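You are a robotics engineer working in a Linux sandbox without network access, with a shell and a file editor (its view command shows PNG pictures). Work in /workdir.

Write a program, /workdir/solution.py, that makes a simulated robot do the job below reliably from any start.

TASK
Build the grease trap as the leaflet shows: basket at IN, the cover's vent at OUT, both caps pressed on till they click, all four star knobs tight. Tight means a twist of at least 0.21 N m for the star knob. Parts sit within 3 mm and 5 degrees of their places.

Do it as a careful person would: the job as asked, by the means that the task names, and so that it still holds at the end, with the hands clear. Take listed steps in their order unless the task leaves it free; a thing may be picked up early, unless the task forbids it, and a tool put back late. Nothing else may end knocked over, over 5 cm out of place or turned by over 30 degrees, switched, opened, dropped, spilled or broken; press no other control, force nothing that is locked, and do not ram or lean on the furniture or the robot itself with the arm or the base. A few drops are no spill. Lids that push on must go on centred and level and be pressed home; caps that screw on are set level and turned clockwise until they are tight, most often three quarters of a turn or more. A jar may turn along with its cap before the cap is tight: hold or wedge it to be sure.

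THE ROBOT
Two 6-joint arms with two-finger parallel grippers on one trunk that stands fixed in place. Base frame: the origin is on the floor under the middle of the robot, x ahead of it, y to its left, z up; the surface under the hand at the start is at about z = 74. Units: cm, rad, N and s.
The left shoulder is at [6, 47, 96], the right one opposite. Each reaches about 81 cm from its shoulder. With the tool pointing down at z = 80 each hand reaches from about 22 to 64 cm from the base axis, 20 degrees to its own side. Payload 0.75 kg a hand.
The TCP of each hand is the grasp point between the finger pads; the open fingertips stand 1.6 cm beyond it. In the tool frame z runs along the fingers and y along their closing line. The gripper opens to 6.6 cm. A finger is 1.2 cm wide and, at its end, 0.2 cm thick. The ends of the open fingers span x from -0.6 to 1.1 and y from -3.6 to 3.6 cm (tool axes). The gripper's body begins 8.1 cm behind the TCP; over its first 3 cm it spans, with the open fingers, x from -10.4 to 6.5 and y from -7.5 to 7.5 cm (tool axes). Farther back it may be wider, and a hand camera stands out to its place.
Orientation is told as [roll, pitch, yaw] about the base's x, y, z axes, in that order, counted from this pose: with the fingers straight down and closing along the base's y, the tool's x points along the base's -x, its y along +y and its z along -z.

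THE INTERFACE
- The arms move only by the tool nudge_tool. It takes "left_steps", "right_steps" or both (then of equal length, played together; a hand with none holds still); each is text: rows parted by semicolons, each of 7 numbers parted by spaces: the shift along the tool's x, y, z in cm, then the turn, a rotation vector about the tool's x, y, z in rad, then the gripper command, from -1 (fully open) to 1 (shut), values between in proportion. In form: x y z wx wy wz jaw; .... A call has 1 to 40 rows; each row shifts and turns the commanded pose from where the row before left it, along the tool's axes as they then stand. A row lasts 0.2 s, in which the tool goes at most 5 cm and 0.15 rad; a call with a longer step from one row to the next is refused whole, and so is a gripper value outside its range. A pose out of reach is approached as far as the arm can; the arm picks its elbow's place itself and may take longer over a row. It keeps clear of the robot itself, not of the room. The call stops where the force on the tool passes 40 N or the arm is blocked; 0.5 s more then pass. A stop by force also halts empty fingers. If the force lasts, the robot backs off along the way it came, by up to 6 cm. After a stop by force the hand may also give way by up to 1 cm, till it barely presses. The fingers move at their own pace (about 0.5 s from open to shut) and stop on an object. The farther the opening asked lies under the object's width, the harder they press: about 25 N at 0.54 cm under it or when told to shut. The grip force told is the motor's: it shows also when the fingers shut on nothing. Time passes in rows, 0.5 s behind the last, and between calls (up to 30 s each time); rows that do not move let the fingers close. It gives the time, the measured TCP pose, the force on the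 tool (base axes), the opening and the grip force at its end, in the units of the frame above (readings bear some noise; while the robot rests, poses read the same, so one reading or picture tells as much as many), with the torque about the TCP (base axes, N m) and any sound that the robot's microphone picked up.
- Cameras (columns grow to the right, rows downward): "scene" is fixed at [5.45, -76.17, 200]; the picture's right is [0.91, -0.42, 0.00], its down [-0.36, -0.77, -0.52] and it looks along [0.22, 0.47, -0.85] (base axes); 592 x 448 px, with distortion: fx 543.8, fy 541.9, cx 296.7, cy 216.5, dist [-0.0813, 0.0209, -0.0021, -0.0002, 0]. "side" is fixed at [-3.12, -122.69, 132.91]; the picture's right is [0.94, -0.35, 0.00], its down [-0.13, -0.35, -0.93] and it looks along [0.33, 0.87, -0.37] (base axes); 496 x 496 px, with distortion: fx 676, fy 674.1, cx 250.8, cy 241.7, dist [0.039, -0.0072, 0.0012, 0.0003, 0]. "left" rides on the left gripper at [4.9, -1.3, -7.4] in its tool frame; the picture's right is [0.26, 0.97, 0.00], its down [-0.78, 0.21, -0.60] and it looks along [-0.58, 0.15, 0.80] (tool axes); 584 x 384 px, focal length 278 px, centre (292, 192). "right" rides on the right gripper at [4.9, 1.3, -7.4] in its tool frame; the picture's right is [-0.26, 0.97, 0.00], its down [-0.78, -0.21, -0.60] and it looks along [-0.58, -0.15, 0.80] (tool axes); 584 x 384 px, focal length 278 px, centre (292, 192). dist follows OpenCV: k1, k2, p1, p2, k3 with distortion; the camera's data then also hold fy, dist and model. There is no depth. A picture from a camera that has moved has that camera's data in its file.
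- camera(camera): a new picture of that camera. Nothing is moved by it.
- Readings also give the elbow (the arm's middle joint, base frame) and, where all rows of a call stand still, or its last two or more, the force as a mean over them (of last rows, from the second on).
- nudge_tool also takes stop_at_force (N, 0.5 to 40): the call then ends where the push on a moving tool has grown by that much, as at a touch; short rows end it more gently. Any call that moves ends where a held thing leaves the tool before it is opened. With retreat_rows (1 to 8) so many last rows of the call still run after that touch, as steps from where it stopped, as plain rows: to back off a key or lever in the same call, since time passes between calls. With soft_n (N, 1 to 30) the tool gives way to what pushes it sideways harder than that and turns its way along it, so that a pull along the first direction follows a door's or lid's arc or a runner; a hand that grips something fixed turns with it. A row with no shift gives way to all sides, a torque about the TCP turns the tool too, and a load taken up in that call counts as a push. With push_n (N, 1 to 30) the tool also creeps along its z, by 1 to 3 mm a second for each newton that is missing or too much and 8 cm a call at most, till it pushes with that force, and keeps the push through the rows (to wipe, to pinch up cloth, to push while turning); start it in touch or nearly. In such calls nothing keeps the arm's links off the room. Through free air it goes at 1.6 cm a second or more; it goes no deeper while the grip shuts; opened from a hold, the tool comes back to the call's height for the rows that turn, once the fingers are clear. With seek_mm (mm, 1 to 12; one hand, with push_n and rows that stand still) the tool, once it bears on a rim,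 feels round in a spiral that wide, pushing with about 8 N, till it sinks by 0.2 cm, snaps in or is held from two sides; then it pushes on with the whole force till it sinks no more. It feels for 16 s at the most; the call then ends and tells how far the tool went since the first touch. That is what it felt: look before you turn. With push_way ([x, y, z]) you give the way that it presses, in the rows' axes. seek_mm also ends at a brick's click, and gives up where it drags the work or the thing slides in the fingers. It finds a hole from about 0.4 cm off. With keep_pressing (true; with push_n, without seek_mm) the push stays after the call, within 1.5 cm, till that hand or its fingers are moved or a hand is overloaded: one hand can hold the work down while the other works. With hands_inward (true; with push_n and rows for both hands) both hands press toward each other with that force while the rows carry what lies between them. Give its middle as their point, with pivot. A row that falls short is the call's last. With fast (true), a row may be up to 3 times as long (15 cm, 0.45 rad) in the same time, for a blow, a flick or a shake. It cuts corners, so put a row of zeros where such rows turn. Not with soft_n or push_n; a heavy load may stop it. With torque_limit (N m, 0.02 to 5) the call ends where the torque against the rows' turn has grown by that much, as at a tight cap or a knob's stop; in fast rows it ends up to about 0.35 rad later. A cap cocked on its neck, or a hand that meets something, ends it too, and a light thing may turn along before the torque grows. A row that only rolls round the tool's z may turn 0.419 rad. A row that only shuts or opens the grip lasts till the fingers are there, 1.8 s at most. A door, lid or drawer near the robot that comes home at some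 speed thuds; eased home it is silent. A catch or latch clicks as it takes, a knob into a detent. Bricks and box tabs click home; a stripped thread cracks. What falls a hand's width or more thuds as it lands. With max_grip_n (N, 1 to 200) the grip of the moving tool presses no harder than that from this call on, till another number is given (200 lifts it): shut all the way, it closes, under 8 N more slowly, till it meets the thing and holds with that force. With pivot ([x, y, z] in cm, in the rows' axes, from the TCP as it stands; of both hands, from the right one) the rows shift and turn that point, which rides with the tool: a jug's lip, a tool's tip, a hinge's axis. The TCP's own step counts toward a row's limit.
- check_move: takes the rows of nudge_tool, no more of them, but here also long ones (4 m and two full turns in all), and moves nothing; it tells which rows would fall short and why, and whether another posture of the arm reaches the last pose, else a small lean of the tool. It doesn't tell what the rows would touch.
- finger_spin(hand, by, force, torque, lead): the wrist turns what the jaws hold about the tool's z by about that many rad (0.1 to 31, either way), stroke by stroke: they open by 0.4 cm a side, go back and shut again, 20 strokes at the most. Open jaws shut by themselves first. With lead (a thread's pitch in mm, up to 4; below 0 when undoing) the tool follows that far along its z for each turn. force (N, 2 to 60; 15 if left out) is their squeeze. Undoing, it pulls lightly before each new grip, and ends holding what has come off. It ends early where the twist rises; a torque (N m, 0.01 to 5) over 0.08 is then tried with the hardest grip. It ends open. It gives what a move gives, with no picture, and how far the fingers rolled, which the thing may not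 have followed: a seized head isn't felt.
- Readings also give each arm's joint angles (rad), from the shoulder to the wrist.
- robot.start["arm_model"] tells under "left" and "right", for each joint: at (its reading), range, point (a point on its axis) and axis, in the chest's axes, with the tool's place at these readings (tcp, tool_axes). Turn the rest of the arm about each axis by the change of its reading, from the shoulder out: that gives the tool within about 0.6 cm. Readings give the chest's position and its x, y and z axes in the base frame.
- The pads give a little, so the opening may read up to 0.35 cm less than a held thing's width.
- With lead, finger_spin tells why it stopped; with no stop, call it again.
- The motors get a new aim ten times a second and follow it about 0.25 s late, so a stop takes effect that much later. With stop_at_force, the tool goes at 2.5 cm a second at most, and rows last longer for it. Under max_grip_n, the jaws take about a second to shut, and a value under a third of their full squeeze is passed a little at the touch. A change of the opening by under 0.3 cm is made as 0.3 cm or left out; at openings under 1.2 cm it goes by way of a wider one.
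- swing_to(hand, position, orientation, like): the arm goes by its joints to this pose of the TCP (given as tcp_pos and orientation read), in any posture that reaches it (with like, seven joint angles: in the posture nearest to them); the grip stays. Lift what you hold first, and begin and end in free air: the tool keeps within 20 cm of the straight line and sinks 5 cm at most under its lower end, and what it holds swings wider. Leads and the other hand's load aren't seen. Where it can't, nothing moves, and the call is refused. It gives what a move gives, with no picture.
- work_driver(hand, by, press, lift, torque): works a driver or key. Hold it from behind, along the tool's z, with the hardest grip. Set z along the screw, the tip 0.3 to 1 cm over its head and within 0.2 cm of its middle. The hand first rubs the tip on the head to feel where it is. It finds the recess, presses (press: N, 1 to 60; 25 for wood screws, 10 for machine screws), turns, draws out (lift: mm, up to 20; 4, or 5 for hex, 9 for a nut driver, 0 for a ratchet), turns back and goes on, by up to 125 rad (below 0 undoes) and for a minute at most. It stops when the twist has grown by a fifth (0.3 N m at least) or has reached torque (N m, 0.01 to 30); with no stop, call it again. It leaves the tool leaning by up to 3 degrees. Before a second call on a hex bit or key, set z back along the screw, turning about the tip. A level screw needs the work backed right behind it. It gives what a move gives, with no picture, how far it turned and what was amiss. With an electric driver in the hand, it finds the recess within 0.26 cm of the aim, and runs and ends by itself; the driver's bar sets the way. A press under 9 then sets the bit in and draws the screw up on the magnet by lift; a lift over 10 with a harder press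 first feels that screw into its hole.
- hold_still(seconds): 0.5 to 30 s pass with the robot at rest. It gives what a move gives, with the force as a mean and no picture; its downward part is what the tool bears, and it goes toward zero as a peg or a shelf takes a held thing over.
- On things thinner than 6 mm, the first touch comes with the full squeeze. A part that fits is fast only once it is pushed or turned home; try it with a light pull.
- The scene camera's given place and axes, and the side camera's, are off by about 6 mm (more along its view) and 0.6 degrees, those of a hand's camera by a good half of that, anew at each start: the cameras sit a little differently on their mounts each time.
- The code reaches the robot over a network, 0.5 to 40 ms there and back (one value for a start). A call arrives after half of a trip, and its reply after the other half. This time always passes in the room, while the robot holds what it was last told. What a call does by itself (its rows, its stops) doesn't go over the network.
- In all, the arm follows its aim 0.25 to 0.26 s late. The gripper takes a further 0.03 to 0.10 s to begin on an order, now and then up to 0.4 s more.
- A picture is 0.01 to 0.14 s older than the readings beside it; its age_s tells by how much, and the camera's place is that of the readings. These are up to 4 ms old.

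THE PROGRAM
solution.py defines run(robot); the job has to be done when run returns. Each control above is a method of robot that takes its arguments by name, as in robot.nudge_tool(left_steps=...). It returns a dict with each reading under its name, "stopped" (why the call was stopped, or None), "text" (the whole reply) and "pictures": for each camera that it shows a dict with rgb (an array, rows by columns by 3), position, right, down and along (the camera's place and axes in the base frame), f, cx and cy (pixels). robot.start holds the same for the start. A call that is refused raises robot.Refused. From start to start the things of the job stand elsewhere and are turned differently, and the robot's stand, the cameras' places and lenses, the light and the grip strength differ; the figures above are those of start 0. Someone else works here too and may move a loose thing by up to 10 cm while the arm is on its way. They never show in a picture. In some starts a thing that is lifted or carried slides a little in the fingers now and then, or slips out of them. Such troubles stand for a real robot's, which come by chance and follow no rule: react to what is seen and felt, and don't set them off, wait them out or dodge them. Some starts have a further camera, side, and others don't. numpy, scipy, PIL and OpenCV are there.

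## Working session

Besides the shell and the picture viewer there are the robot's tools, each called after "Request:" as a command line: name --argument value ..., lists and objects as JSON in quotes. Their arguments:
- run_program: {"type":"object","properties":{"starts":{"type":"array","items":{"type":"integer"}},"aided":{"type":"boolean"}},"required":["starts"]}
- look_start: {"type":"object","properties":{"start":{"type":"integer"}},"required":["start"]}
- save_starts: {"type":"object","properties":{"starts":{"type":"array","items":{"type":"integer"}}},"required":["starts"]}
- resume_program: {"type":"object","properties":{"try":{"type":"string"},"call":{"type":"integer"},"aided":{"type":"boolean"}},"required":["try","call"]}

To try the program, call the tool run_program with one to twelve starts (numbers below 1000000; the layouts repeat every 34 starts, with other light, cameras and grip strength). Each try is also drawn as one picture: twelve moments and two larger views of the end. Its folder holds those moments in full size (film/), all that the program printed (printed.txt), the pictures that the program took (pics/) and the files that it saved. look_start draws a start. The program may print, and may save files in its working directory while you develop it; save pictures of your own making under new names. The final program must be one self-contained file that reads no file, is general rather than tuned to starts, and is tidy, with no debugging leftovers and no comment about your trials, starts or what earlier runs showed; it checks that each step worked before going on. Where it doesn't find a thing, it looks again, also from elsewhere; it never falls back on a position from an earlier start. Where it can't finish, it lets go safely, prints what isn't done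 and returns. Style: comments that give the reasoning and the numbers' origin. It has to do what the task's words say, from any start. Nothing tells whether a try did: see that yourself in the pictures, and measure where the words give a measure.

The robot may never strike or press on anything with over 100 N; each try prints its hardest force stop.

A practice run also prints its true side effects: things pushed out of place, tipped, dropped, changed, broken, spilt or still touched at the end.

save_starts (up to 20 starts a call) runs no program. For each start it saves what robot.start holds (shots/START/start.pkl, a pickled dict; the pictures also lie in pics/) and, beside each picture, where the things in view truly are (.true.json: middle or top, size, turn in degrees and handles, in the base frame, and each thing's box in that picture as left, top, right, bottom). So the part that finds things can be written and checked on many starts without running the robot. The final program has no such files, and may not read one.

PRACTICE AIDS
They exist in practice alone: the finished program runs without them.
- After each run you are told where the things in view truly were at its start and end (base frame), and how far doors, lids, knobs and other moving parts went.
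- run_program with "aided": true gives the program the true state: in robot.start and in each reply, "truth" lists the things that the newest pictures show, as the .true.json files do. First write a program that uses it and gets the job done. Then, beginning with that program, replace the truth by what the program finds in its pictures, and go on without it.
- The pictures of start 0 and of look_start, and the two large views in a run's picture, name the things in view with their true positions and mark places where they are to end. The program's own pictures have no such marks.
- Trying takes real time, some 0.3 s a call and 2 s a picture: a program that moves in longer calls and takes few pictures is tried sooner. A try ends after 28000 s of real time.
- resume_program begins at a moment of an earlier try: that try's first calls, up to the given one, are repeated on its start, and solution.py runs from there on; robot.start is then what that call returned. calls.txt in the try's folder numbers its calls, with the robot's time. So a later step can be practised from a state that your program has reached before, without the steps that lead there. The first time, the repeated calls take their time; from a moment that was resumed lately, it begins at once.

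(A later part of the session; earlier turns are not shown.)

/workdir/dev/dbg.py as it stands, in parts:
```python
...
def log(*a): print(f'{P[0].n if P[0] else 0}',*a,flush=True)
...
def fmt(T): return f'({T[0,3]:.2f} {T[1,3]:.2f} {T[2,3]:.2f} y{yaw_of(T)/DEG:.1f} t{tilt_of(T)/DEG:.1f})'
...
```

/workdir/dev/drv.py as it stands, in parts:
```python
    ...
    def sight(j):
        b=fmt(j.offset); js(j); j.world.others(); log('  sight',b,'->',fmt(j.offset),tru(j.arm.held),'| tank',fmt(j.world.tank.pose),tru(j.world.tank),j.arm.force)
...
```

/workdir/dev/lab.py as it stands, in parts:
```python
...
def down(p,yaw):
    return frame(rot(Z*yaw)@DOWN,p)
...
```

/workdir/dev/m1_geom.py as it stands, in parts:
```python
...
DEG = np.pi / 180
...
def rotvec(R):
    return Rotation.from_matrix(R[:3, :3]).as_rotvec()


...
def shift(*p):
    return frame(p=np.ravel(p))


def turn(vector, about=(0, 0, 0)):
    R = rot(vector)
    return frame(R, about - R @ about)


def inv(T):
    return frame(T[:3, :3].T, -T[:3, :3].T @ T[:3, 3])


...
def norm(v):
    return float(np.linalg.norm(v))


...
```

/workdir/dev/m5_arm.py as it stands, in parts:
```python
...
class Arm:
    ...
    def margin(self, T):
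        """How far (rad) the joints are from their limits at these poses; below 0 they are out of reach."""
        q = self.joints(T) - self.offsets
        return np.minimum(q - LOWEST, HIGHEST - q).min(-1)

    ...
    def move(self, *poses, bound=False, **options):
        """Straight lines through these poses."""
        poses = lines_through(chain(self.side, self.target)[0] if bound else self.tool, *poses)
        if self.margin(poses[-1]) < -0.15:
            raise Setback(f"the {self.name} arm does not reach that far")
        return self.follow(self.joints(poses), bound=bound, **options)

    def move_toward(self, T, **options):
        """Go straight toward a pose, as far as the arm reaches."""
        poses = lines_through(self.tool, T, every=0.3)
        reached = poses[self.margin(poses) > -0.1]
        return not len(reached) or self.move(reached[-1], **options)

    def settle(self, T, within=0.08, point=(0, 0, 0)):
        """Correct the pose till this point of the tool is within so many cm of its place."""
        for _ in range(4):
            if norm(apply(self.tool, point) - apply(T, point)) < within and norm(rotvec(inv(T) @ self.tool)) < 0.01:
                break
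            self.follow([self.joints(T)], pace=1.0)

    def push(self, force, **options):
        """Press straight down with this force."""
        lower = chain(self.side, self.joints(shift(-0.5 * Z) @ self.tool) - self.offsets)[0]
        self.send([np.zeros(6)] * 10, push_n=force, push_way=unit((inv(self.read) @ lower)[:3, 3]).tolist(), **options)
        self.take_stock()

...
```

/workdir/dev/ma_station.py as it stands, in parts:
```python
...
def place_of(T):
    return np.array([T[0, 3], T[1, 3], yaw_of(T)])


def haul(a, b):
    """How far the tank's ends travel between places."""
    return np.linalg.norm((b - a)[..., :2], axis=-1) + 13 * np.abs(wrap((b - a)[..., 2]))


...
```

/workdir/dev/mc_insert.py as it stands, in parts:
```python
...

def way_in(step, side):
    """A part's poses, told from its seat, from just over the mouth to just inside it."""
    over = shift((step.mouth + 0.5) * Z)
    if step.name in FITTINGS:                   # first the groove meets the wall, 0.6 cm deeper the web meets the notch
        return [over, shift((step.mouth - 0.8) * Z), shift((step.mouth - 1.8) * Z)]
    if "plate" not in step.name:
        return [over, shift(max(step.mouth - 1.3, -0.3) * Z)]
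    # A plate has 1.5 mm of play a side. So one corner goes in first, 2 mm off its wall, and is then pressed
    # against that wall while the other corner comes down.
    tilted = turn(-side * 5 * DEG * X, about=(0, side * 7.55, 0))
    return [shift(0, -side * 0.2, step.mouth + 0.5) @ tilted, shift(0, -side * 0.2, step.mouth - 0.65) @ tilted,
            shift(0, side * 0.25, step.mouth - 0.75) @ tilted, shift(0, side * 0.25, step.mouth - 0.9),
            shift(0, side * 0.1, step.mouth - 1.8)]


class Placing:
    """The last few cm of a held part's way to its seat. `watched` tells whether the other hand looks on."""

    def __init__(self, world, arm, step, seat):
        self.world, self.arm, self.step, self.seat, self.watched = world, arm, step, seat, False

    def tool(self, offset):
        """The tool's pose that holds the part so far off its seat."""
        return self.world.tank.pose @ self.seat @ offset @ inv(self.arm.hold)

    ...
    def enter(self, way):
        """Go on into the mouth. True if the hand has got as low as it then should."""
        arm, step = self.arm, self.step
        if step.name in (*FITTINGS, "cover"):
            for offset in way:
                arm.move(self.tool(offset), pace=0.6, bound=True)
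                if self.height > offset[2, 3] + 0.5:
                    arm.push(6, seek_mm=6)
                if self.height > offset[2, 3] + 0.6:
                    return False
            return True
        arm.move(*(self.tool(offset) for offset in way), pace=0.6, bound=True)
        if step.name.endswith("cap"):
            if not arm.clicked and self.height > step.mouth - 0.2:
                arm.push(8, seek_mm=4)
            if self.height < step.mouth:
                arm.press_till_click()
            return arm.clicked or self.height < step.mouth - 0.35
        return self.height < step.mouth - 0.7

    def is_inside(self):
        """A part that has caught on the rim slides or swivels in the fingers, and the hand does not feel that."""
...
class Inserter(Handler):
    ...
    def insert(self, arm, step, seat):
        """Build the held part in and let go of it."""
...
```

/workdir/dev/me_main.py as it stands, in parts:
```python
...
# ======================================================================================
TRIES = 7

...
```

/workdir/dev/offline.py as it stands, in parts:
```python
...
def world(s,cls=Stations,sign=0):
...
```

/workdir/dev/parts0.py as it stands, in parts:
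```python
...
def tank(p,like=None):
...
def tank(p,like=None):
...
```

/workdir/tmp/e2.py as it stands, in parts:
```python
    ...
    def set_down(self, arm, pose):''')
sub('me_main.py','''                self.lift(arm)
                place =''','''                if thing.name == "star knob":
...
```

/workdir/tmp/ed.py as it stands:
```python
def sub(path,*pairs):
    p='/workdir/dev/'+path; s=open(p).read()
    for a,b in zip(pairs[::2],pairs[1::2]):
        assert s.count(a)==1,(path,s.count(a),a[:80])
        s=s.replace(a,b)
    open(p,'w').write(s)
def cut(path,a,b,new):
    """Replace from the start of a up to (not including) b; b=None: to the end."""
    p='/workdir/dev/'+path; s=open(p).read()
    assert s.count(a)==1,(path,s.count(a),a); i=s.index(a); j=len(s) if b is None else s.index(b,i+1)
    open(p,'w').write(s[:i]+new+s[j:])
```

```bash
cd /workdir && cp -r dev tmp/dev_bak7 && cat tmp/ed.py tmp/mk.py && python - <<'E'
import sys; sys.path.insert(0,'tmp')
from ed import *
cut('dev/mc_insert.py','def way_in(step, side):','class Placing:','''def way_in(step, side):
    """A part's poses, told from its seat, from just over the mouth to just inside it.

    Sideways a plate has 1.5 mm of play, and a fitting's web in its notch 0.5 mm. So one corner goes in first, well
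    off its side of the mouth, and is then pressed against that side while the other corner comes down."""
    if "plate" in step.name:
        tilted = turn(-side * 5 * DEG * X, about=(0, side * 7.55, 0))
        aside, depths = (-0.2, -0.2, 0.25, 0.25, 0.1), (-0.5, 0.65, 0.75, 0.9, 1.8)
    elif step.name in FITTINGS:                 # the groove meets the wall 0.6 cm before the web meets the notch
        tilted = turn(-side * 10 * DEG * X, about=(0, side * 1.8, 0.6))
        aside, depths = (-0.3, -0.3, 0.3, 0.25, 0.1), (-0.6, 1.05, 1.2, 1.4, 1.9)
    else:
        return [shift((step.mouth + 0.5) * Z), shift(max(step.mouth - 1.3, -0.3) * Z)]
    return [shift(0, side * y, step.mouth - depth) @ (tilted if k < 3 else np.eye(4))
            for k, (y, depth) in enumerate(zip(aside, depths))]


''')
cut('dev/mc_insert.py','        if step.name in (*FITTINGS, "cover"):','        if step.name.endswith("cap"):\n            if not arm.clicked','''        arm.move(*(self.tool(offset) for offset in way), pace=0.6, bound=True)
        if step.name == "cover":
            if self.height > way[-1][2, 3] + 0.5:
                arm.push(6, seek_mm=6)
            return self.height < way[-1][2, 3] + 0.6
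''')
E
sed -n 14,112p dev/mc_insert.py
```

```text
def sub(path,*pairs):
    p='/workdir/dev/'+path; s=open(p).read()
    for a,b in zip(pairs[::2],pairs[1::2]):
        assert s.count(a)==1,(path,s.count(a),a[:80])
        s=s.replace(a,b)
    open(p,'w').write(s)
def cut(path,a,b,new):
    """Replace from the start of a up to (not including) b; b=None: to the end."""
    p='/workdir/dev/'+path; s=open(p).read()
    assert s.count(a)==1,(path,s.count(a),a); i=s.index(a); j=len(s) if b is None else s.index(b,i+1)
    open(p,'w').write(s[:i]+new+s[j:])
import sys
# usage: mk.py "args of main"
open('/workdir/solution.py','w').write(f'''import os
os.environ['OMP_NUM_THREADS']=os.environ['OPENBLAS_NUM_THREADS']='1'
import sys; sys.path.insert(0,'/workdir/dev')
from drv import *
def run(robot):
    main(robot,{sys.argv[1] if len(sys.argv)>1 else ''})
''')

def carried(point, T):
    """How a small step about a point moves the pose T."""
    J = np.eye(6)
    J[:3, 3:] = np.cross(np.eye(3), T[:3, 3] - point).T
    return J


def way_in(step, side):
    """A part's poses, told from its seat, from just over the mouth to just inside it."""
    over = shift((step.mouth + 0.5) * Z)
    if step.name in FITTINGS:                   # first the groove meets the wall, 0.6 cm deeper the web meets the notch
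        return [over, shift((step.mouth - 0.8) * Z), shift((step.mouth - 1.8) * Z)]
    if "plate" not in step.name:
        return [over, shift(max(step.mouth - 1.3, -0.3) * Z)]
    # A plate has 1.5 mm of play a side. So one corner goes in first, 2 mm off its wall, and is then pressed
    # against that wall while the other corner comes down.
    tilted = turn(-side * 5 * DEG * X, about=(0, side * 7.55, 0))
    return [shift(0, -side * 0.2, step.mouth + 0.5) @ tilted, shift(0, -side * 0.2, step.mouth - 0.65) @ tilted,
            shift(0, side * 0.25, step.mouth - 0.75) @ tilted, shift(0, side * 0.25, step.mouth - 0.9),
            shift(0, side * 0.1, step.mouth - 1.8)]


class Placing:
    """The last few cm of a held part's way to its seat. `watched` tells whether the other hand looks on."""

    def __init__(self, world, arm, step, seat):
        self.world, self.arm, self.step, self.seat, self.watched = world, arm, step, seat, False

    def tool(self, offset):
        """The tool's pose that holds the part so far off its seat."""
        return self.world.tank.pose @ self.seat @ offset @ inv(self.arm.hold)

    @property
    def offset(self):
        return inv(self.world.tank.pose @ self.seat) @ self.arm.tool @ self.arm.hold

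    @property
    def height(self):
        middle = self.arm.held.shape.middle
        return apply(self.offset, middle)[2] - middle[2]

    def views(self):
        return [self.world.picture(arm) for arm in (self.world.arms if self.watched else [self.arm])]

    def sight(self):
        self.world.sight(self.arm, self.watched)

    def slide_in(self):
        arm, step, tool = self.arm, self.step, self.tool
        self.sight()
        over, *way = max((way_in(step, side) for side in BOTH), key=lambda way: arm.margin(tool(way[0])))
        for _ in range(4):
            above = max(min(step.clear, self.height) - step.mouth - 0.5, 0)
            arm.move(tool(shift(above * Z) @ over), tool(over), pace=1.2)
            self.sight()
            arm.settle(tool(over), point=arm.hold[:3, 3])
            arm.clicked = False
            if self.enter(way) and self.is_inside():
                break
            arm.move_toward(shift((step.mouth + 0.8 - self.height) * Z) @ arm.tool, pace=1.0, bound=True)
        else:
            raise Setback(f"the {step.name} does not go in")
        if step.mouth > 1.2:                    # a cap is as far down as it goes
            if self.height > 1.0:
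                arm.move(tool(shift(0.6 * Z)), pace=1.2, stop_at_force=25)
            if self.height < 1.5:
                arm.move(tool(shift(-0.4 * Z)), pace=0.6, bound=True)
            if self.height > 0.3:
                arm.push(10)
            if self.height > 0.5:
                raise Setback(f"the {step.name} sticks {self.height:.1f} cm over its seat")

    def enter(self, way):
        """Go on into the mouth. True if the hand has got as low as it then should."""
        arm, step = self.arm, self.step
        if step.name in (*FITTINGS, "cover"):
            for offset in way:
                arm.move(self.tool(offset), pace=0.6, bound=True)
                if self.height > offset[2, 3] + 0.5:
                    arm.push(6, seek_mm=6)
                if self.height > offset[2, 3] + 0.6:
                    return False
            return True
        arm.move(*(self.tool(offset) for offset in way), pace=0.6, bound=True)
        if step.name.endswith("cap"):
            if not arm.clicked and self.height > step.mouth - 0.2:
                arm.push(8, seek_mm=4)
            if self.height < step.mouth:
                arm.press_till_click()
            return arm.clicked or self.height < step.mouth - 0.35
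        return self.height < step.mouth - 0.7

    def is_inside(self):
        """A part that has caught on the rim slides or swivels in the fingers, and the hand does not feel that."""
        step = self.step
        if step.mouth < 5:
            return True
        self.sight()Traceback (most recent call last):
  File "<stdin>", line 3, in <module>
  File "/workdir/tmp/ed.py", line 9, in cut
    p='/workdir/dev/'+path; s=open(p).read()
                              ~~~~^^^
FileNotFoundError: [Errno 2] No such file or directory: '/workdir/dev/dev/mc_insert.py'
```

```bash
cd /workdir && python - <<'E'
import sys; sys.path.insert(0,'tmp')
from ed import *
cut('mc_insert.py','def way_in(step, side):','class Placing:','''def way_in(step, side):
    """A part's poses, told from its seat, from just over the mouth to just inside it.

    Sideways a plate has 1.5 mm of play, and a fitting's web in its notch 0.5 mm. So one corner goes in first, well
    off its side of the mouth, and is then pressed against that side while the other corner comes down."""
    if "plate" in step.name:
        tilted = turn(-side * 5 * DEG * X, about=(0, side * 7.55, 0))
        aside, depths = (-0.2, -0.2, 0.25, 0.25, 0.1), (-0.5, 0.65, 0.75, 0.9, 1.8)
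    elif step.name in FITTINGS:                 # the groove meets the wall 0.6 cm before the web meets the notch
        tilted = turn(-side * 10 * DEG * X, about=(0, side * 1.8, 0.6))
        aside, depths = (-0.3, -0.3, 0.3, 0.25, 0.1), (-0.6, 1.05, 1.2, 1.4, 1.9)
    else:
        return [shift((step.mouth + 0.5) * Z), shift(max(step.mouth - 1.3, -0.3) * Z)]
    return [shift(0, side * y, step.mouth - depth) @ (tilted if k < 3 else np.eye(4))
            for k, (y, depth) in enumerate(zip(aside, depths))]


''')
cut('mc_insert.py','        if step.name in (*FITTINGS, "cover"):','        if step.name.endswith("cap"):\n            if not arm.clicked','''        arm.move(*(self.tool(offset) for offset in way), pace=0.6, bound=True)
        if step.name == "cover":
            if self.height > way[-1][2, 3] + 0.5:
                arm.push(6, seek_mm=6)
            return self.height < way[-1][2, 3] + 0.6
''')
E
cat >> dev/drv.py <<'E'
def entrylab(w):
    import mc_insert
    orig=Placing.slide_in
    def slide(j):
        arm,step,tool=j.arm,j.step,j.tool
        if step.name in FITTINGS:
            j.sight()
            for k,(dx,dy) in enumerate([(0,0),(0,0),(0,0.2),(0,-0.2),(0.12,0),(-0.12,0),(0,0.3),(0,-0.3),(0,0),(0,0)]):
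                sides=sorted(BOTH,key=lambda s:-arm.margin(tool(way_in(step,s)[0])))
                side=sides[k%2] if arm.margin(tool(way_in(step,sides[1])[0]))>0.1 else sides[0]
                over,*way=[shift(dx,dy,0)@o for o in way_in(step,side)]
                above=max(min(step.clear,j.height)-step.mouth-0.5,0)
                arm.move(tool(shift(above*Z)@over),tool(over),pace=1.2); j.sight(); arm.settle(tool(over),point=arm.hold[:3,3])
                h0=arm.hold; t0=j.world.tank.pose
                a=j.enter(way); b=j.is_inside()
                log('LAB',step.name,side,(dx,dy),a,b,fmt(j.offset),'swivel %.1f'%(norm(rotvec(inv(h0)@arm.hold))/DEG),'tank %.2f'%haul(place_of(t0),place_of(j.world.tank.pose)))
                arm.move_toward(shift((step.mouth+0.8-j.height)*Z)@arm.tool,pace=1.0,bound=True)
        orig(j)
    Placing.slide_in=slide
E
python tmp/mk.py "skip=5,until=7,hook=entrylab"; grep -n "def turn" -A6 dev/m1_geom.py
```

```text
43:def turn(vector, about=(0, 0, 0)):
44-    R = rot(vector)
45-    return frame(R, about - R @ about)
46-
47-
48-def inv(T):
49-    return frame(T[:3, :3].T, -T[:3, :3].T @ T[:3, 3])
```

Request:
run_program --starts '[164,105,107,110]' --aided true

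```text
start 164: the program ran to its end; ended at 596 s after 360 calls; force stops 0; side effects: none; picture: runs/044_start164/film.png
truly, at the start (base frame, cm): grease trap tank middle [46.0, -9.1, 81.2], turned 82.0 degrees; strainer basket middle [56.8, -47.1, 80.7], turned -139.0 degrees; weir plate middle [52.5, -28.4, 80.9], turned -90.0 degrees; scum plate middle [52.5, -35.6, 80.9], turned -90.0 degrees; weir plate middle [52.5, -32.0, 80.9], turned -90.0 degrees; scum plate middle [52.5, -39.2, 80.9], turned -90.0 degrees; inlet pipe middle [36.0, -30.9, 79.2], turned -90.0 degrees; outlet tee middle [40.1, -52.7, 77.1], turned -41.0 degrees; grease trap cover middle [50.5, 25.0, 76.8], turned -90.0 degrees; rodding cap middle [26.6, 19.1, 75.8], turned 91.0 degrees; star knob middle [45.1, 43.6, 74.8], turned 27.0 degrees; star knob middle [31.9, 37.9, 75.6], turned -120.0 degrees; star knob middle [37.5, 29.4, 75.6], turned 180.0 degrees; star knob middle [31.3, 29.4, 75.6], turned 180.0 degrees; vent cap middle [34.5, 14.0, 75.6], turned 180.0 degrees; lid board middle [45.0, 25.0, 74.4], turned -90.0 degrees
truly, at the end (base frame, cm): grease trap tank middle [33.6, -2.4, 81.2], turned 92.0 degrees; strainer basket middle [56.8, -47.1, 80.7], turned -139.0 degrees; weir plate middle [52.5, -28.4, 80.9], turned -90.0 degrees; scum plate middle [52.5, -35.6, 80.9], turned -90.0 degrees; weir plate middle [52.5, -32.0, 80.9], turned -90.0 degrees; scum plate middle [52.5, -39.2, 80.9], turned -90.0 degrees; inlet pipe middle [34.1, -15.2, 83.6], turned -88.0 degrees; outlet tee middle [33.3, 9.4, 81.2], turned 92.0 degrees; grease trap cover middle [50.5, 25.0, 76.8], turned -90.0 degrees; rodding cap middle [26.6, 19.1, 75.8],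 turned 91.0 degrees; star knob middle [45.1, 43.6, 74.8], turned 27.0 degrees; star knob middle [31.9, 37.9, 75.6], turned -120.0 degrees; star knob middle [37.5, 29.4, 75.6], turned 180.0 degrees; star knob middle [31.3, 29.4, 75.6], turned 180.0 degrees; vent cap middle [34.5, 14.0, 75.6], turned 180.0 degrees; lid board middle [45.0, 25.0, 74.4], turned -90.0 degrees

start 105: the program ran to its end; ended at 608 s after 367 calls; force stops 0; side effects: none; picture: runs/044_start105/film.png
truly, at the start (base frame, cm): grease trap tank middle [46.6, 5.6, 81.2], turned -2.0 degrees; strainer basket middle [54.1, -41.0, 80.7], turned 166.0 degrees; weir plate middle [51.0, -18.2, 80.9], turned -91.0 degrees; scum plate middle [50.9, -25.4, 80.9], turned -91.0 degrees; weir plate middle [50.9, -21.8, 80.9], turned -91.0 degrees; scum plate middle [50.8, -29.0, 80.9], turned -91.0 degrees; inlet pipe middle [34.5, -20.4, 79.2], turned -91.0 degrees; outlet tee middle [31.1, -46.7, 76.8], turned 169.0 degrees; grease trap cover middle [50.5, 35.0, 76.8], turned -90.0 degrees; rodding cap middle [32.5, 30.5, 75.9], turned 180.0 degrees; star knob middle [40.9, 54.9, 74.8], turned -102.0 degrees; star knob middle [29.7, 54.2, 74.8], turned 144.0 degrees; star knob middle [37.3, 44.2, 75.6], turned -73.0 degrees; star knob middle [33.8, 38.1, 75.6], turned 24.0 degrees; vent cap middle [28.1, 24.9, 75.3], turned -137.0 degrees; lid board middle [45.0, 35.0, 74.4], turned -90.0 degrees
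truly, at the end (base frame, cm): grease trap tank middle [32.3, 5.5, 81.2], turned 89.0 degrees; strainer basket middle [54.1, -41.0, 80.7], turned 166.0 degrees; weir plate middle [51.0, -18.2, 80.9], turned -91.0 degrees; scum plate middle [50.8, -25.4, 80.9], turned -91.0 degrees; weir plate middle [50.9, -21.8, 80.9], turned -91.0 degrees; scum plate middle [50.8, -29.0, 80.9], turned -91.0 degrees; inlet pipe middle [32.0, -7.3, 83.6], turned -91.0 degrees; outlet tee middle [32.5, 17.2, 81.2], turned 87.0 degrees; grease trap cover middle [50.5, 35.0, 76.8], turned -90.0 degrees; rodding cap middle [32.5, 30.5, 75.9], turned 180.0 degrees; star knob middle [40.9, 54.9, 74.8], turned -102.0 degrees; star knob middle [29.7, 54.2, 74.8], turned 144.0 degrees; star knob middle [37.3, 44.2, 75.6], turned -73.0 degrees; star knob middle [33.8, 38.1, 75.6], turned 24.0 degrees; vent cap middle [28.1, 24.9, 75.3], turned -137.0 degrees; lid board middle [45.0, 35.0, 74.4], turned -90.0 degrees

start 107: the program ran to its end; ended at 677 s after 388 calls; force stops 0; side effects: none; picture: runs/044_start107/film.png
truly, at the start (base frame, cm): grease trap tank middle [43.5, -3.8, 81.2], turned -95.0 degrees; strainer basket middle [56.3, -49.6, 80.4], turned -69.0 degrees; weir plate middle [53.5, -23.3, 80.9], turned -90.0 degrees; scum plate middle [53.6, -30.5, 80.9], turned -90.0 degrees; weir plate middle [53.6, -26.9, 80.9], turned -90.0 degrees; scum plate middle [53.6, -34.1, 80.9], turned -90.0 degrees; inlet pipe middle [37.1, -25.9, 79.2], turned -90.0 degrees; outlet tee middle [32.7, -57.1, 76.3], turned -2.0 degrees; grease trap cover middle [57.2, 30.6, 76.8], turned 44.0 degrees; rodding cap middle [34.9, 21.9, 75.9], turned 143.0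 degrees; star knob middle [37.5, 40.5, 75.6], turned 179.0 degrees; star knob middle [30.1, 44.6, 74.9], turned -119.0 degrees; star knob middle [37.4, 33.9, 75.6], turned 179.0 degrees; star knob middle [32.0, 36.1, 75.6], turned 93.0 degrees; vent cap middle [36.5, 14.7, 75.3], turned -121.0 degrees; lid board middle [44.9, 29.5, 74.4], turned -91.0 degrees
truly, at the end (base frame, cm): grease trap tank middle [40.3, 1.0, 81.2], turned -14.0 degrees; strainer basket middle [56.3, -49.6, 80.4], turned -69.0 degrees; weir plate middle [53.5, -23.3, 80.9], turned -89.0 degrees; scum plate middle [53.5, -30.5, 80.9], turned -89.0 degrees; weir plate middle [53.5, -26.9, 80.9], turned -89.0 degrees; scum plate middle [53.6, -34.1, 80.9], turned -89.0 degrees; inlet pipe middle [27.9, 4.1, 83.6], turned -14.0 degrees; outlet tee middle [51.6, -1.9, 81.2], turned -14.0 degrees; grease trap cover middle [57.2, 30.6, 76.8], turned 44.0 degrees; rodding cap middle [34.9, 21.9, 75.9], turned 143.0 degrees; star knob middle [37.5, 40.5, 75.6], turned 179.0 degrees; star knob middle [30.1, 44.6, 74.9], turned -119.0 degrees; star knob middle [37.4, 33.9, 75.6], turned 179.0 degrees; star knob middle [32.0, 36.1, 75.6], turned 93.0 degrees; vent cap middle [36.5, 14.7, 75.3], turned -121.0 degrees; lid board middle [44.9, 29.5, 74.4], turned -91.0 degrees

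start 110: the program ran to its end; ended at 566 s after 348 calls; force stops 0; side effects: none; picture: runs/044_start110/film.png
truly, at the start (base frame, cm): grease trap tank middle [55.3, -7.4, 81.2], turned -72.0 degrees; strainer basket middle [69.3, -55.6, 80.3], turned -105.0 degrees; weir plate middle [62.3, -28.8, 80.9], turned -88.0 degrees; scum plate middle [62.6, -36.0, 80.9], turned -88.0 degrees; weir plate middle [62.4, -32.4, 80.9], turned -88.0 degrees; scum plate middle [62.7, -39.6, 80.9], turned -88.0 degrees; inlet pipe middle [45.9, -31.9, 79.2], turned -88.0 degrees; outlet tee middle [39.0, -39.0, 77.1], turned 118.0 degrees; grease trap cover middle [68.2, 25.3, 76.8], turned -24.0 degrees; rodding cap middle [43.7, 20.4, 75.9], turned 180.0 degrees; star knob middle [49.1, 38.5, 75.6], turned -174.0 degrees; star knob middle [43.0, 42.8, 74.8], turned 147.0 degrees; star knob middle [48.8, 27.6, 75.6], turned 163.0 degrees; star knob middle [40.6, 29.6, 75.6], turned -164.0 degrees; vent cap middle [43.1, 12.6, 75.6], turned 1.0 degrees; lid board middle [56.2, 24.8, 74.4], turned -90.0 degrees
truly, at the end (base frame, cm): grease trap tank middle [47.8, -7.6, 81.2], turned -73.0 degrees; strainer basket middle [69.3, -55.6, 80.3], turned -105.0 degrees; weir plate middle [62.3, -28.8, 80.9], turned -88.0 degrees; scum plate middle [62.6, -36.0, 80.9], turned -88.0 degrees; weir plate middle [62.4, -32.4, 80.9], turned -88.0 degrees; scum plate middle [62.7, -39.6, 80.9], turned -88.0 degrees; inlet pipe middle [44.1, 4.7, 83.6], turned -73.0 degrees; outlet tee middle [51.3, -18.7, 81.2], turned -73.0 degrees; grease trap cover middle [68.2, 25.3, 76.8], turned -24.0 degrees; rodding cap middle [43.7, 20.4, 75.9], turned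 180.0 degrees; star knob middle [49.1, 38.5, 75.6], turned -174.0 degrees; star knob middle [43.0, 42.8, 74.8], turned 147.0 degrees; star knob middle [48.8, 27.6, 75.6], turned 163.0 degrees; star knob middle [40.6, 29.6, 75.6], turned -164.0 degrees; vent cap middle [43.1, 12.6, 75.6], turned 1.0 degrees; trap parts board middle [55.2, -39.6, 79.1], turned -88.0 degrees
```

```bash
cd /workdir; for d in runs/044*; do echo $d; grep -E "LAB|^[a-z]|Trace|insert (l|r)" $d/out.txt | cut -c1-150; done
```

```text
runs/044_start105
90  insert right lean 0
106 LAB inlet pipe -1 (0, 0) True True (-0.05 0.08 4.85 y0.2 t0.3) swivel 0.2 tank 0.17
117 LAB inlet pipe 1 (0, 0) True True (-0.00 -0.06 4.33 y-0.4 t0.4) swivel 0.1 tank 0.22
125 LAB inlet pipe -1 (0, 0.2) True True (-0.05 0.09 4.67 y0.2 t0.5) swivel 0.1 tank 0.15
136 LAB inlet pipe 1 (0, -0.2) True True (0.04 -0.04 4.57 y-0.3 t0.6) swivel 0.0 tank 0.14
147 LAB inlet pipe -1 (0.12, 0) True True (0.06 -0.05 4.62 y0.4 t0.3) swivel 0.1 tank 0.13
158 LAB inlet pipe 1 (-0.12, 0) True True (0.01 -0.05 4.43 y-0.9 t0.1) swivel 0.1 tank 0.37
169 LAB inlet pipe -1 (0, 0.3) True True (0.06 0.05 4.59 y0.2 t0.4) swivel 0.2 tank 0.02
180 LAB inlet pipe 1 (0, -0.3) True True (0.01 -0.03 4.77 y-0.7 t0.9) swivel 0.1 tank 0.27
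191 LAB inlet pipe -1 (0, 0) True True (0.03 0.07 4.66 y0.5 t0.3) swivel 0.1 tank 0.11
202 LAB inlet pipe 1 (0, 0) True True (0.03 -0.04 4.59 y-0.7 t0.5) swivel 0.1 tank 0.24
244  insert right lean 45
258 LAB outlet tee -1 (0, 0) True True (-0.04 0.08 3.98 y0.4 t0.3) swivel 0.1 tank 0.30
269 LAB outlet tee 1 (0, 0) True True (0.05 -0.06 4.84 y-0.1 t0.4) swivel 0.1 tank 0.06
278 LAB outlet tee -1 (0, 0.2) True True (-0.03 0.07 4.10 y-0.1 t0.4) swivel 0.1 tank 0.05
286 LAB outlet tee 1 (0, -0.2) True False (0.05 -0.14 5.61 y0.7 t0.7) swivel 0.1 tank 0.08
294 LAB outlet tee -1 (0.12, 0) True True (-0.06 0.08 3.97 y0.2 t0.4) swivel 0.1 tank 0.13
305 LAB outlet tee 1 (-0.12, 0) True True (0.06 -0.06 4.63 y0.1 t0.2) swivel 0.1 tank 0.12
316 LAB outlet tee -1 (0, 0.3) True True (0.04 0.07 4.41 y0.4 t0.3) swivel 0.1 tank 0.11
327 LAB outlet tee 1 (0, -0.3) True False (0.11 -0.83 5.81 y-1.0 t1.2) swivel 0.1 tank 0.52
336 LAB outlet tee -1 (0, 0) True True (-0.03 0.07 4.88 y0.7 t0.1) swivel 0.1 tank 0.38
347 LAB outlet tee 1 (0, 0) True True (0.05 -0.03 4.83 y0.2 t0.7) swivel 0.2 tank 0.10
runs/044_start107
87  insert right lean 8
104 LAB inlet pipe -1 (0, 0) True True (0.07 0.04 4.54 y-0.1 t0.4) swivel 0.1 tank 0.12
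115 LAB inlet pipe -1 (0, 0) True True (0.06 0.06 4.63 y0.0 t0.2) swivel 0.1 tank 0.10
126 LAB inlet pipe -1 (0, 0.2) True True (0.05 0.06 4.63 y0.3 t0.1) swivel 0.0 tank 0.13
137 LAB inlet pipe -1 (0, -0.2) True True (0.04 0.05 4.70 y-0.5 t0.0) swivel 0.1 tank 0.24
148 LAB inlet pipe -1 (0.12, 0) True True (0.08 0.05 4.67 y0.1 t0.4) swivel 0.0 tank 0.04
159 LAB inlet pipe -1 (-0.12, 0) True True (0.07 0.07 4.66 y0.0 t0.0) swivel 0.1 tank 0.04
170 LAB inlet pipe -1 (0, 0.3) True True (0.04 0.06 4.51 y0.8 t0.1) swivel 0.1 tank 0.34
181 LAB inlet pipe -1 (0, -0.3) True True (0.04 0.03 4.49 y-0.8 t0.4) swivel 0.0 tank 0.46
189 LAB inlet pipe -1 (0, 0) True True (0.04 0.06 4.84 y-0.5 t0.2) swivel 0.0 tank 0.34
200 LAB inlet pipe -1 (0, 0) True True (0.05 0.04 4.50 y-0.4 t0.7) swivel 0.1 tank 0.24
252  insert right lean 52
269 LAB outlet tee -1 (0, 0) True True (0.04 0.03 4.74 y0.2 t0.4) swivel 0.3 tank 0.18
280 LAB outlet tee -1 (0, 0) True True (0.03 0.03 4.81 y-0.0 t0.8) swivel 0.2 tank 0.16
291 LAB outlet tee -1 (0, 0.2) True True (0.02 0.03 4.89 y-0.2 t0.3) swivel 0.2 tank 0.25
302 LAB outlet tee -1 (0, -0.2) True True (0.00 0.03 4.71 y0.6 t0.9) swivel 0.2 tank 0.31
313 LAB outlet tee -1 (0.12, 0) True False (0.05 0.96 5.76 y1.1 t1.5) swivel 0.1 tank 0.68
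324 LAB outlet tee -1 (-0.12, 0) True True (0.04 0.03 4.72 y0.3 t0.1) swivel 0.2 tank 0.22
335 LAB outlet tee -1 (0, 0.3) True False (0.06 1.22 5.77 y1.6 t1.1) swivel 0.1 tank 0.78
346 LAB outlet tee -1 (0, -0.3) True True (0.01 0.01 4.70 y0.9 t0.4) swivel 0.3 tank 0.58
357 LAB outlet tee -1 (0, 0) True True (0.01 0.02 5.13 y0.2 t0.4) swivel 0.2 tank 0.18
368 LAB outlet tee -1 (0, 0) True False (0.06 1.12 5.77 y1.8 t1.4) swivel 0.1 tank 0.83
runs/044_start110
82  insert right lean 30
98 LAB inlet pipe -1 (0, 0) True True (-0.05 0.03 4.70 y-0.0 t0.1) swivel 0.0 tank 0.10
109 LAB inlet pipe -1 (0, 0) True True (-0.03 0.03 4.68 y-0.3 t0.1) swivel 0.0 tank 0.11
116 LAB inlet pipe -1 (0, 0.2) True True (-0.02 0.05 5.06 y0.0 t0.3) swivel 0.1 tank 0.21
127 LAB inlet pipe -1 (0, -0.2) True True (-0.05 0.05 4.90 y-0.1 t0.6) swivel 0.0 tank 0.09
138 LAB inlet pipe -1 (0.12, 0) True True (-0.04 0.03 4.77 y-0.2 t0.3) swivel 0.1 tank 0.06
146 LAB inlet pipe -1 (-0.12, 0) True True (-0.04 0.01 5.10 y0.2 t0.5) swivel 0.1 tank 0.17
157 LAB inlet pipe -1 (0, 0.3) True True (0.01 0.05 4.69 y0.3 t0.1) swivel 0.1 tank 0.29
165 LAB inlet pipe -1 (0, -0.3) True True (-0.02 0.06 5.24 y-0.8 t0.7) swivel 0.1 tank 0.23
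176 LAB inlet pipe -1 (0, 0) True True (-0.05 0.05 4.83 y-0.1 t0.2) swivel 0.1 tank 0.10
187 LAB inlet pipe -1 (0, 0) True True (-0.04 0.05 4.73 y0.1 t0.2) swivel 0.1 tank 0.09
220  insert right lean 8
236 LAB outlet tee -1 (0, 0) True True (-0.07 0.04 4.98 y0.0 t0.2) swivel 0.1 tank 0.08
247 LAB outlet tee -1 (0, 0) True True (-0.07 0.03 4.78 y-0.1 t0.3) swivel 0.1 tank 0.06
257 LAB outlet tee -1 (0, 0.2) True True (-0.09 -0.02 4.76 y-0.1 t0.1) swivel 0.1 tank 0.14
268 LAB outlet tee -1 (0, -0.2) True True (-0.07 0.04 4.77 y-0.1 t0.4) swivel 0.1 tank 0.12
277 LAB outlet tee -1 (0.12, 0) True True (-0.07 0.03 4.91 y0.1 t0.4) swivel 0.1 tank 0.11
288 LAB outlet tee -1 (-0.12, 0) True True (-0.09 0.03 4.73 y-0.0 t0.3) swivel 0.1 tank 0.08
299 LAB outlet tee -1 (0, 0.3) True False (0.20 0.82 5.65 y0.0 t5.6) swivel 5.6 tank 0.21
310 LAB outlet tee -1 (0, -0.3) True True (-0.04 0.04 4.67 y0.7 t0.5) swivel 0.2 tank 0.41
317 LAB outlet tee -1 (0, 0) True True (-0.05 0.05 4.97 y0.1 t0.5) swivel 0.2 tank 0.08
328 LAB outlet tee 1 (0, 0) True True (-0.19 -0.16 4.90 y-1.1 t0.6) swivel 0.1 tank 0.46
runs/044_start164
84  insert right lean 0
100 LAB inlet pipe -1 (0, 0) True True (0.01 0.08 4.57 y1.0 t0.3) swivel 0.2 tank 0.33
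110 LAB inlet pipe 1 (0, 0) True True (0.04 -0.06 4.76 y-0.7 t0.3) swivel 0.0 tank 0.23
121 LAB inlet pipe -1 (0, 0.2) True True (-0.03 0.08 4.68 y0.2 t0.4) swivel 0.1 tank 0.00
132 LAB inlet pipe 1 (0, -0.2) True True (0.04 -0.04 4.63 y-0.7 t0.7) swivel 0.0 tank 0.24
143 LAB inlet pipe -1 (0.12, 0) True True (0.02 -0.02 4.67 y0.3 t0.4) swivel 0.1 tank 0.12
154 LAB inlet pipe 1 (-0.12, 0) True True (0.03 -0.04 4.72 y-0.9 t0.4) swivel 0.1 tank 0.42
165 LAB inlet pipe -1 (0, 0.3) True True (0.01 0.07 4.45 y0.5 t0.4) swivel 0.1 tank 0.10
176 LAB inlet pipe 1 (0, -0.3) True True (-0.01 -0.06 4.90 y-0.1 t0.4) swivel 0.0 tank 0.08
187 LAB inlet pipe -1 (0, 0) True True (-0.01 0.04 4.76 y0.6 t0.5) swivel 0.6 tank 0.06
198 LAB inlet pipe 1 (0, 0) True True (0.05 -0.04 4.71 y-0.6 t0.8) swivel 0.1 tank 0.39
228  insert right lean 22
244 LAB outlet tee 1 (0, 0) True True (0.03 -0.08 4.76 y-0.2 t0.2) swivel 0.2 tank 0.30
255 LAB outlet tee -1 (0, 0) True True (0.02 0.06 4.36 y0.7 t0.0) swivel 0.0 tank 0.38
266 LAB outlet tee 1 (0, 0.2) True True (0.01 0.06 4.44 y-0.4 t0.3) swivel 0.2 tank 0.10
277 LAB outlet tee -1 (0, -0.2) True True (-0.02 0.06 4.52 y0.2 t0.1) swivel 0.1 tank 0.39
288 LAB outlet tee 1 (0.12, 0) True False (0.21 -0.82 5.83 y-1.8 t9.9) swivel 9.0 tank 0.59
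299 LAB outlet tee 1 (-0.12, 0) True True (0.08 -0.07 4.89 y0.1 t0.3) swivel 0.1 tank 0.15
310 LAB outlet tee 1 (0, 0.3) True False (0.13 0.28 5.82 y0.1 t4.7) swivel 3.9 tank 0.19
319 LAB outlet tee 1 (0, -0.3) True True (-0.01 -0.04 4.42 y0.6 t0.5) swivel 0.6 tank 0.23
330 LAB outlet tee 1 (0, 0) True True (-0.05 -0.03 4.23 y0.1 t0.7) swivel 0.1 tank 0.22
341 LAB outlet tee 1 (0, 0) True True (-0.03 -0.00 4.45 y0.0 t0.5) swivel 0.1 tank 0.17
```

```bash
cd /workdir && python - <<'E'
import sys; sys.path.insert(0,'tmp')
from ed import *
sub('mc_insert.py','(-0.3, -0.3, 0.3, 0.25, 0.1), (-0.6, 1.05, 1.2, 1.4, 1.9)','(-0.25, -0.25, 0.45, 0.35, 0.1), (-0.6, 1.0, 1.1, 1.4, 1.9)')
sub('me_main.py','TRIES = 7','TRIES = 9')
E
python tmp/mk.py ""; cat tmp/sm.py
```

```text
"""Short summary of runs: sm.py prefix"""
import sys,glob,re
for d in sorted(glob.glob(f'/workdir/runs/{sys.argv[1]}*')):
    try: L=open(d+'/out.txt').read().split('\n')
    except FileNotFoundError: continue
    print('#####',d.split('/')[-1]); step=None; n=''
    for l in L:
        m=re.match(r'(\d+) (.*)',l)
        if m: n,t=m.groups()
        else: t=l
        if not l.strip(): continue
        if t.startswith('=== WORK'): step=t.split()[2]
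        if not m and not l.startswith('  ') or re.search(r'STOP(?!.*(torque grew|it sank))|SOUND(?!.*snap)|enter False|catches False|NOT INSIDE|confirm False|PRESS|set_down|NO WATCH|DONE|rec .* False|station.* -> \(',t):
            print(f'[{step}] {n}',t.strip()[:int(sys.argv[2]) if len(sys.argv)>2 else 110])
```

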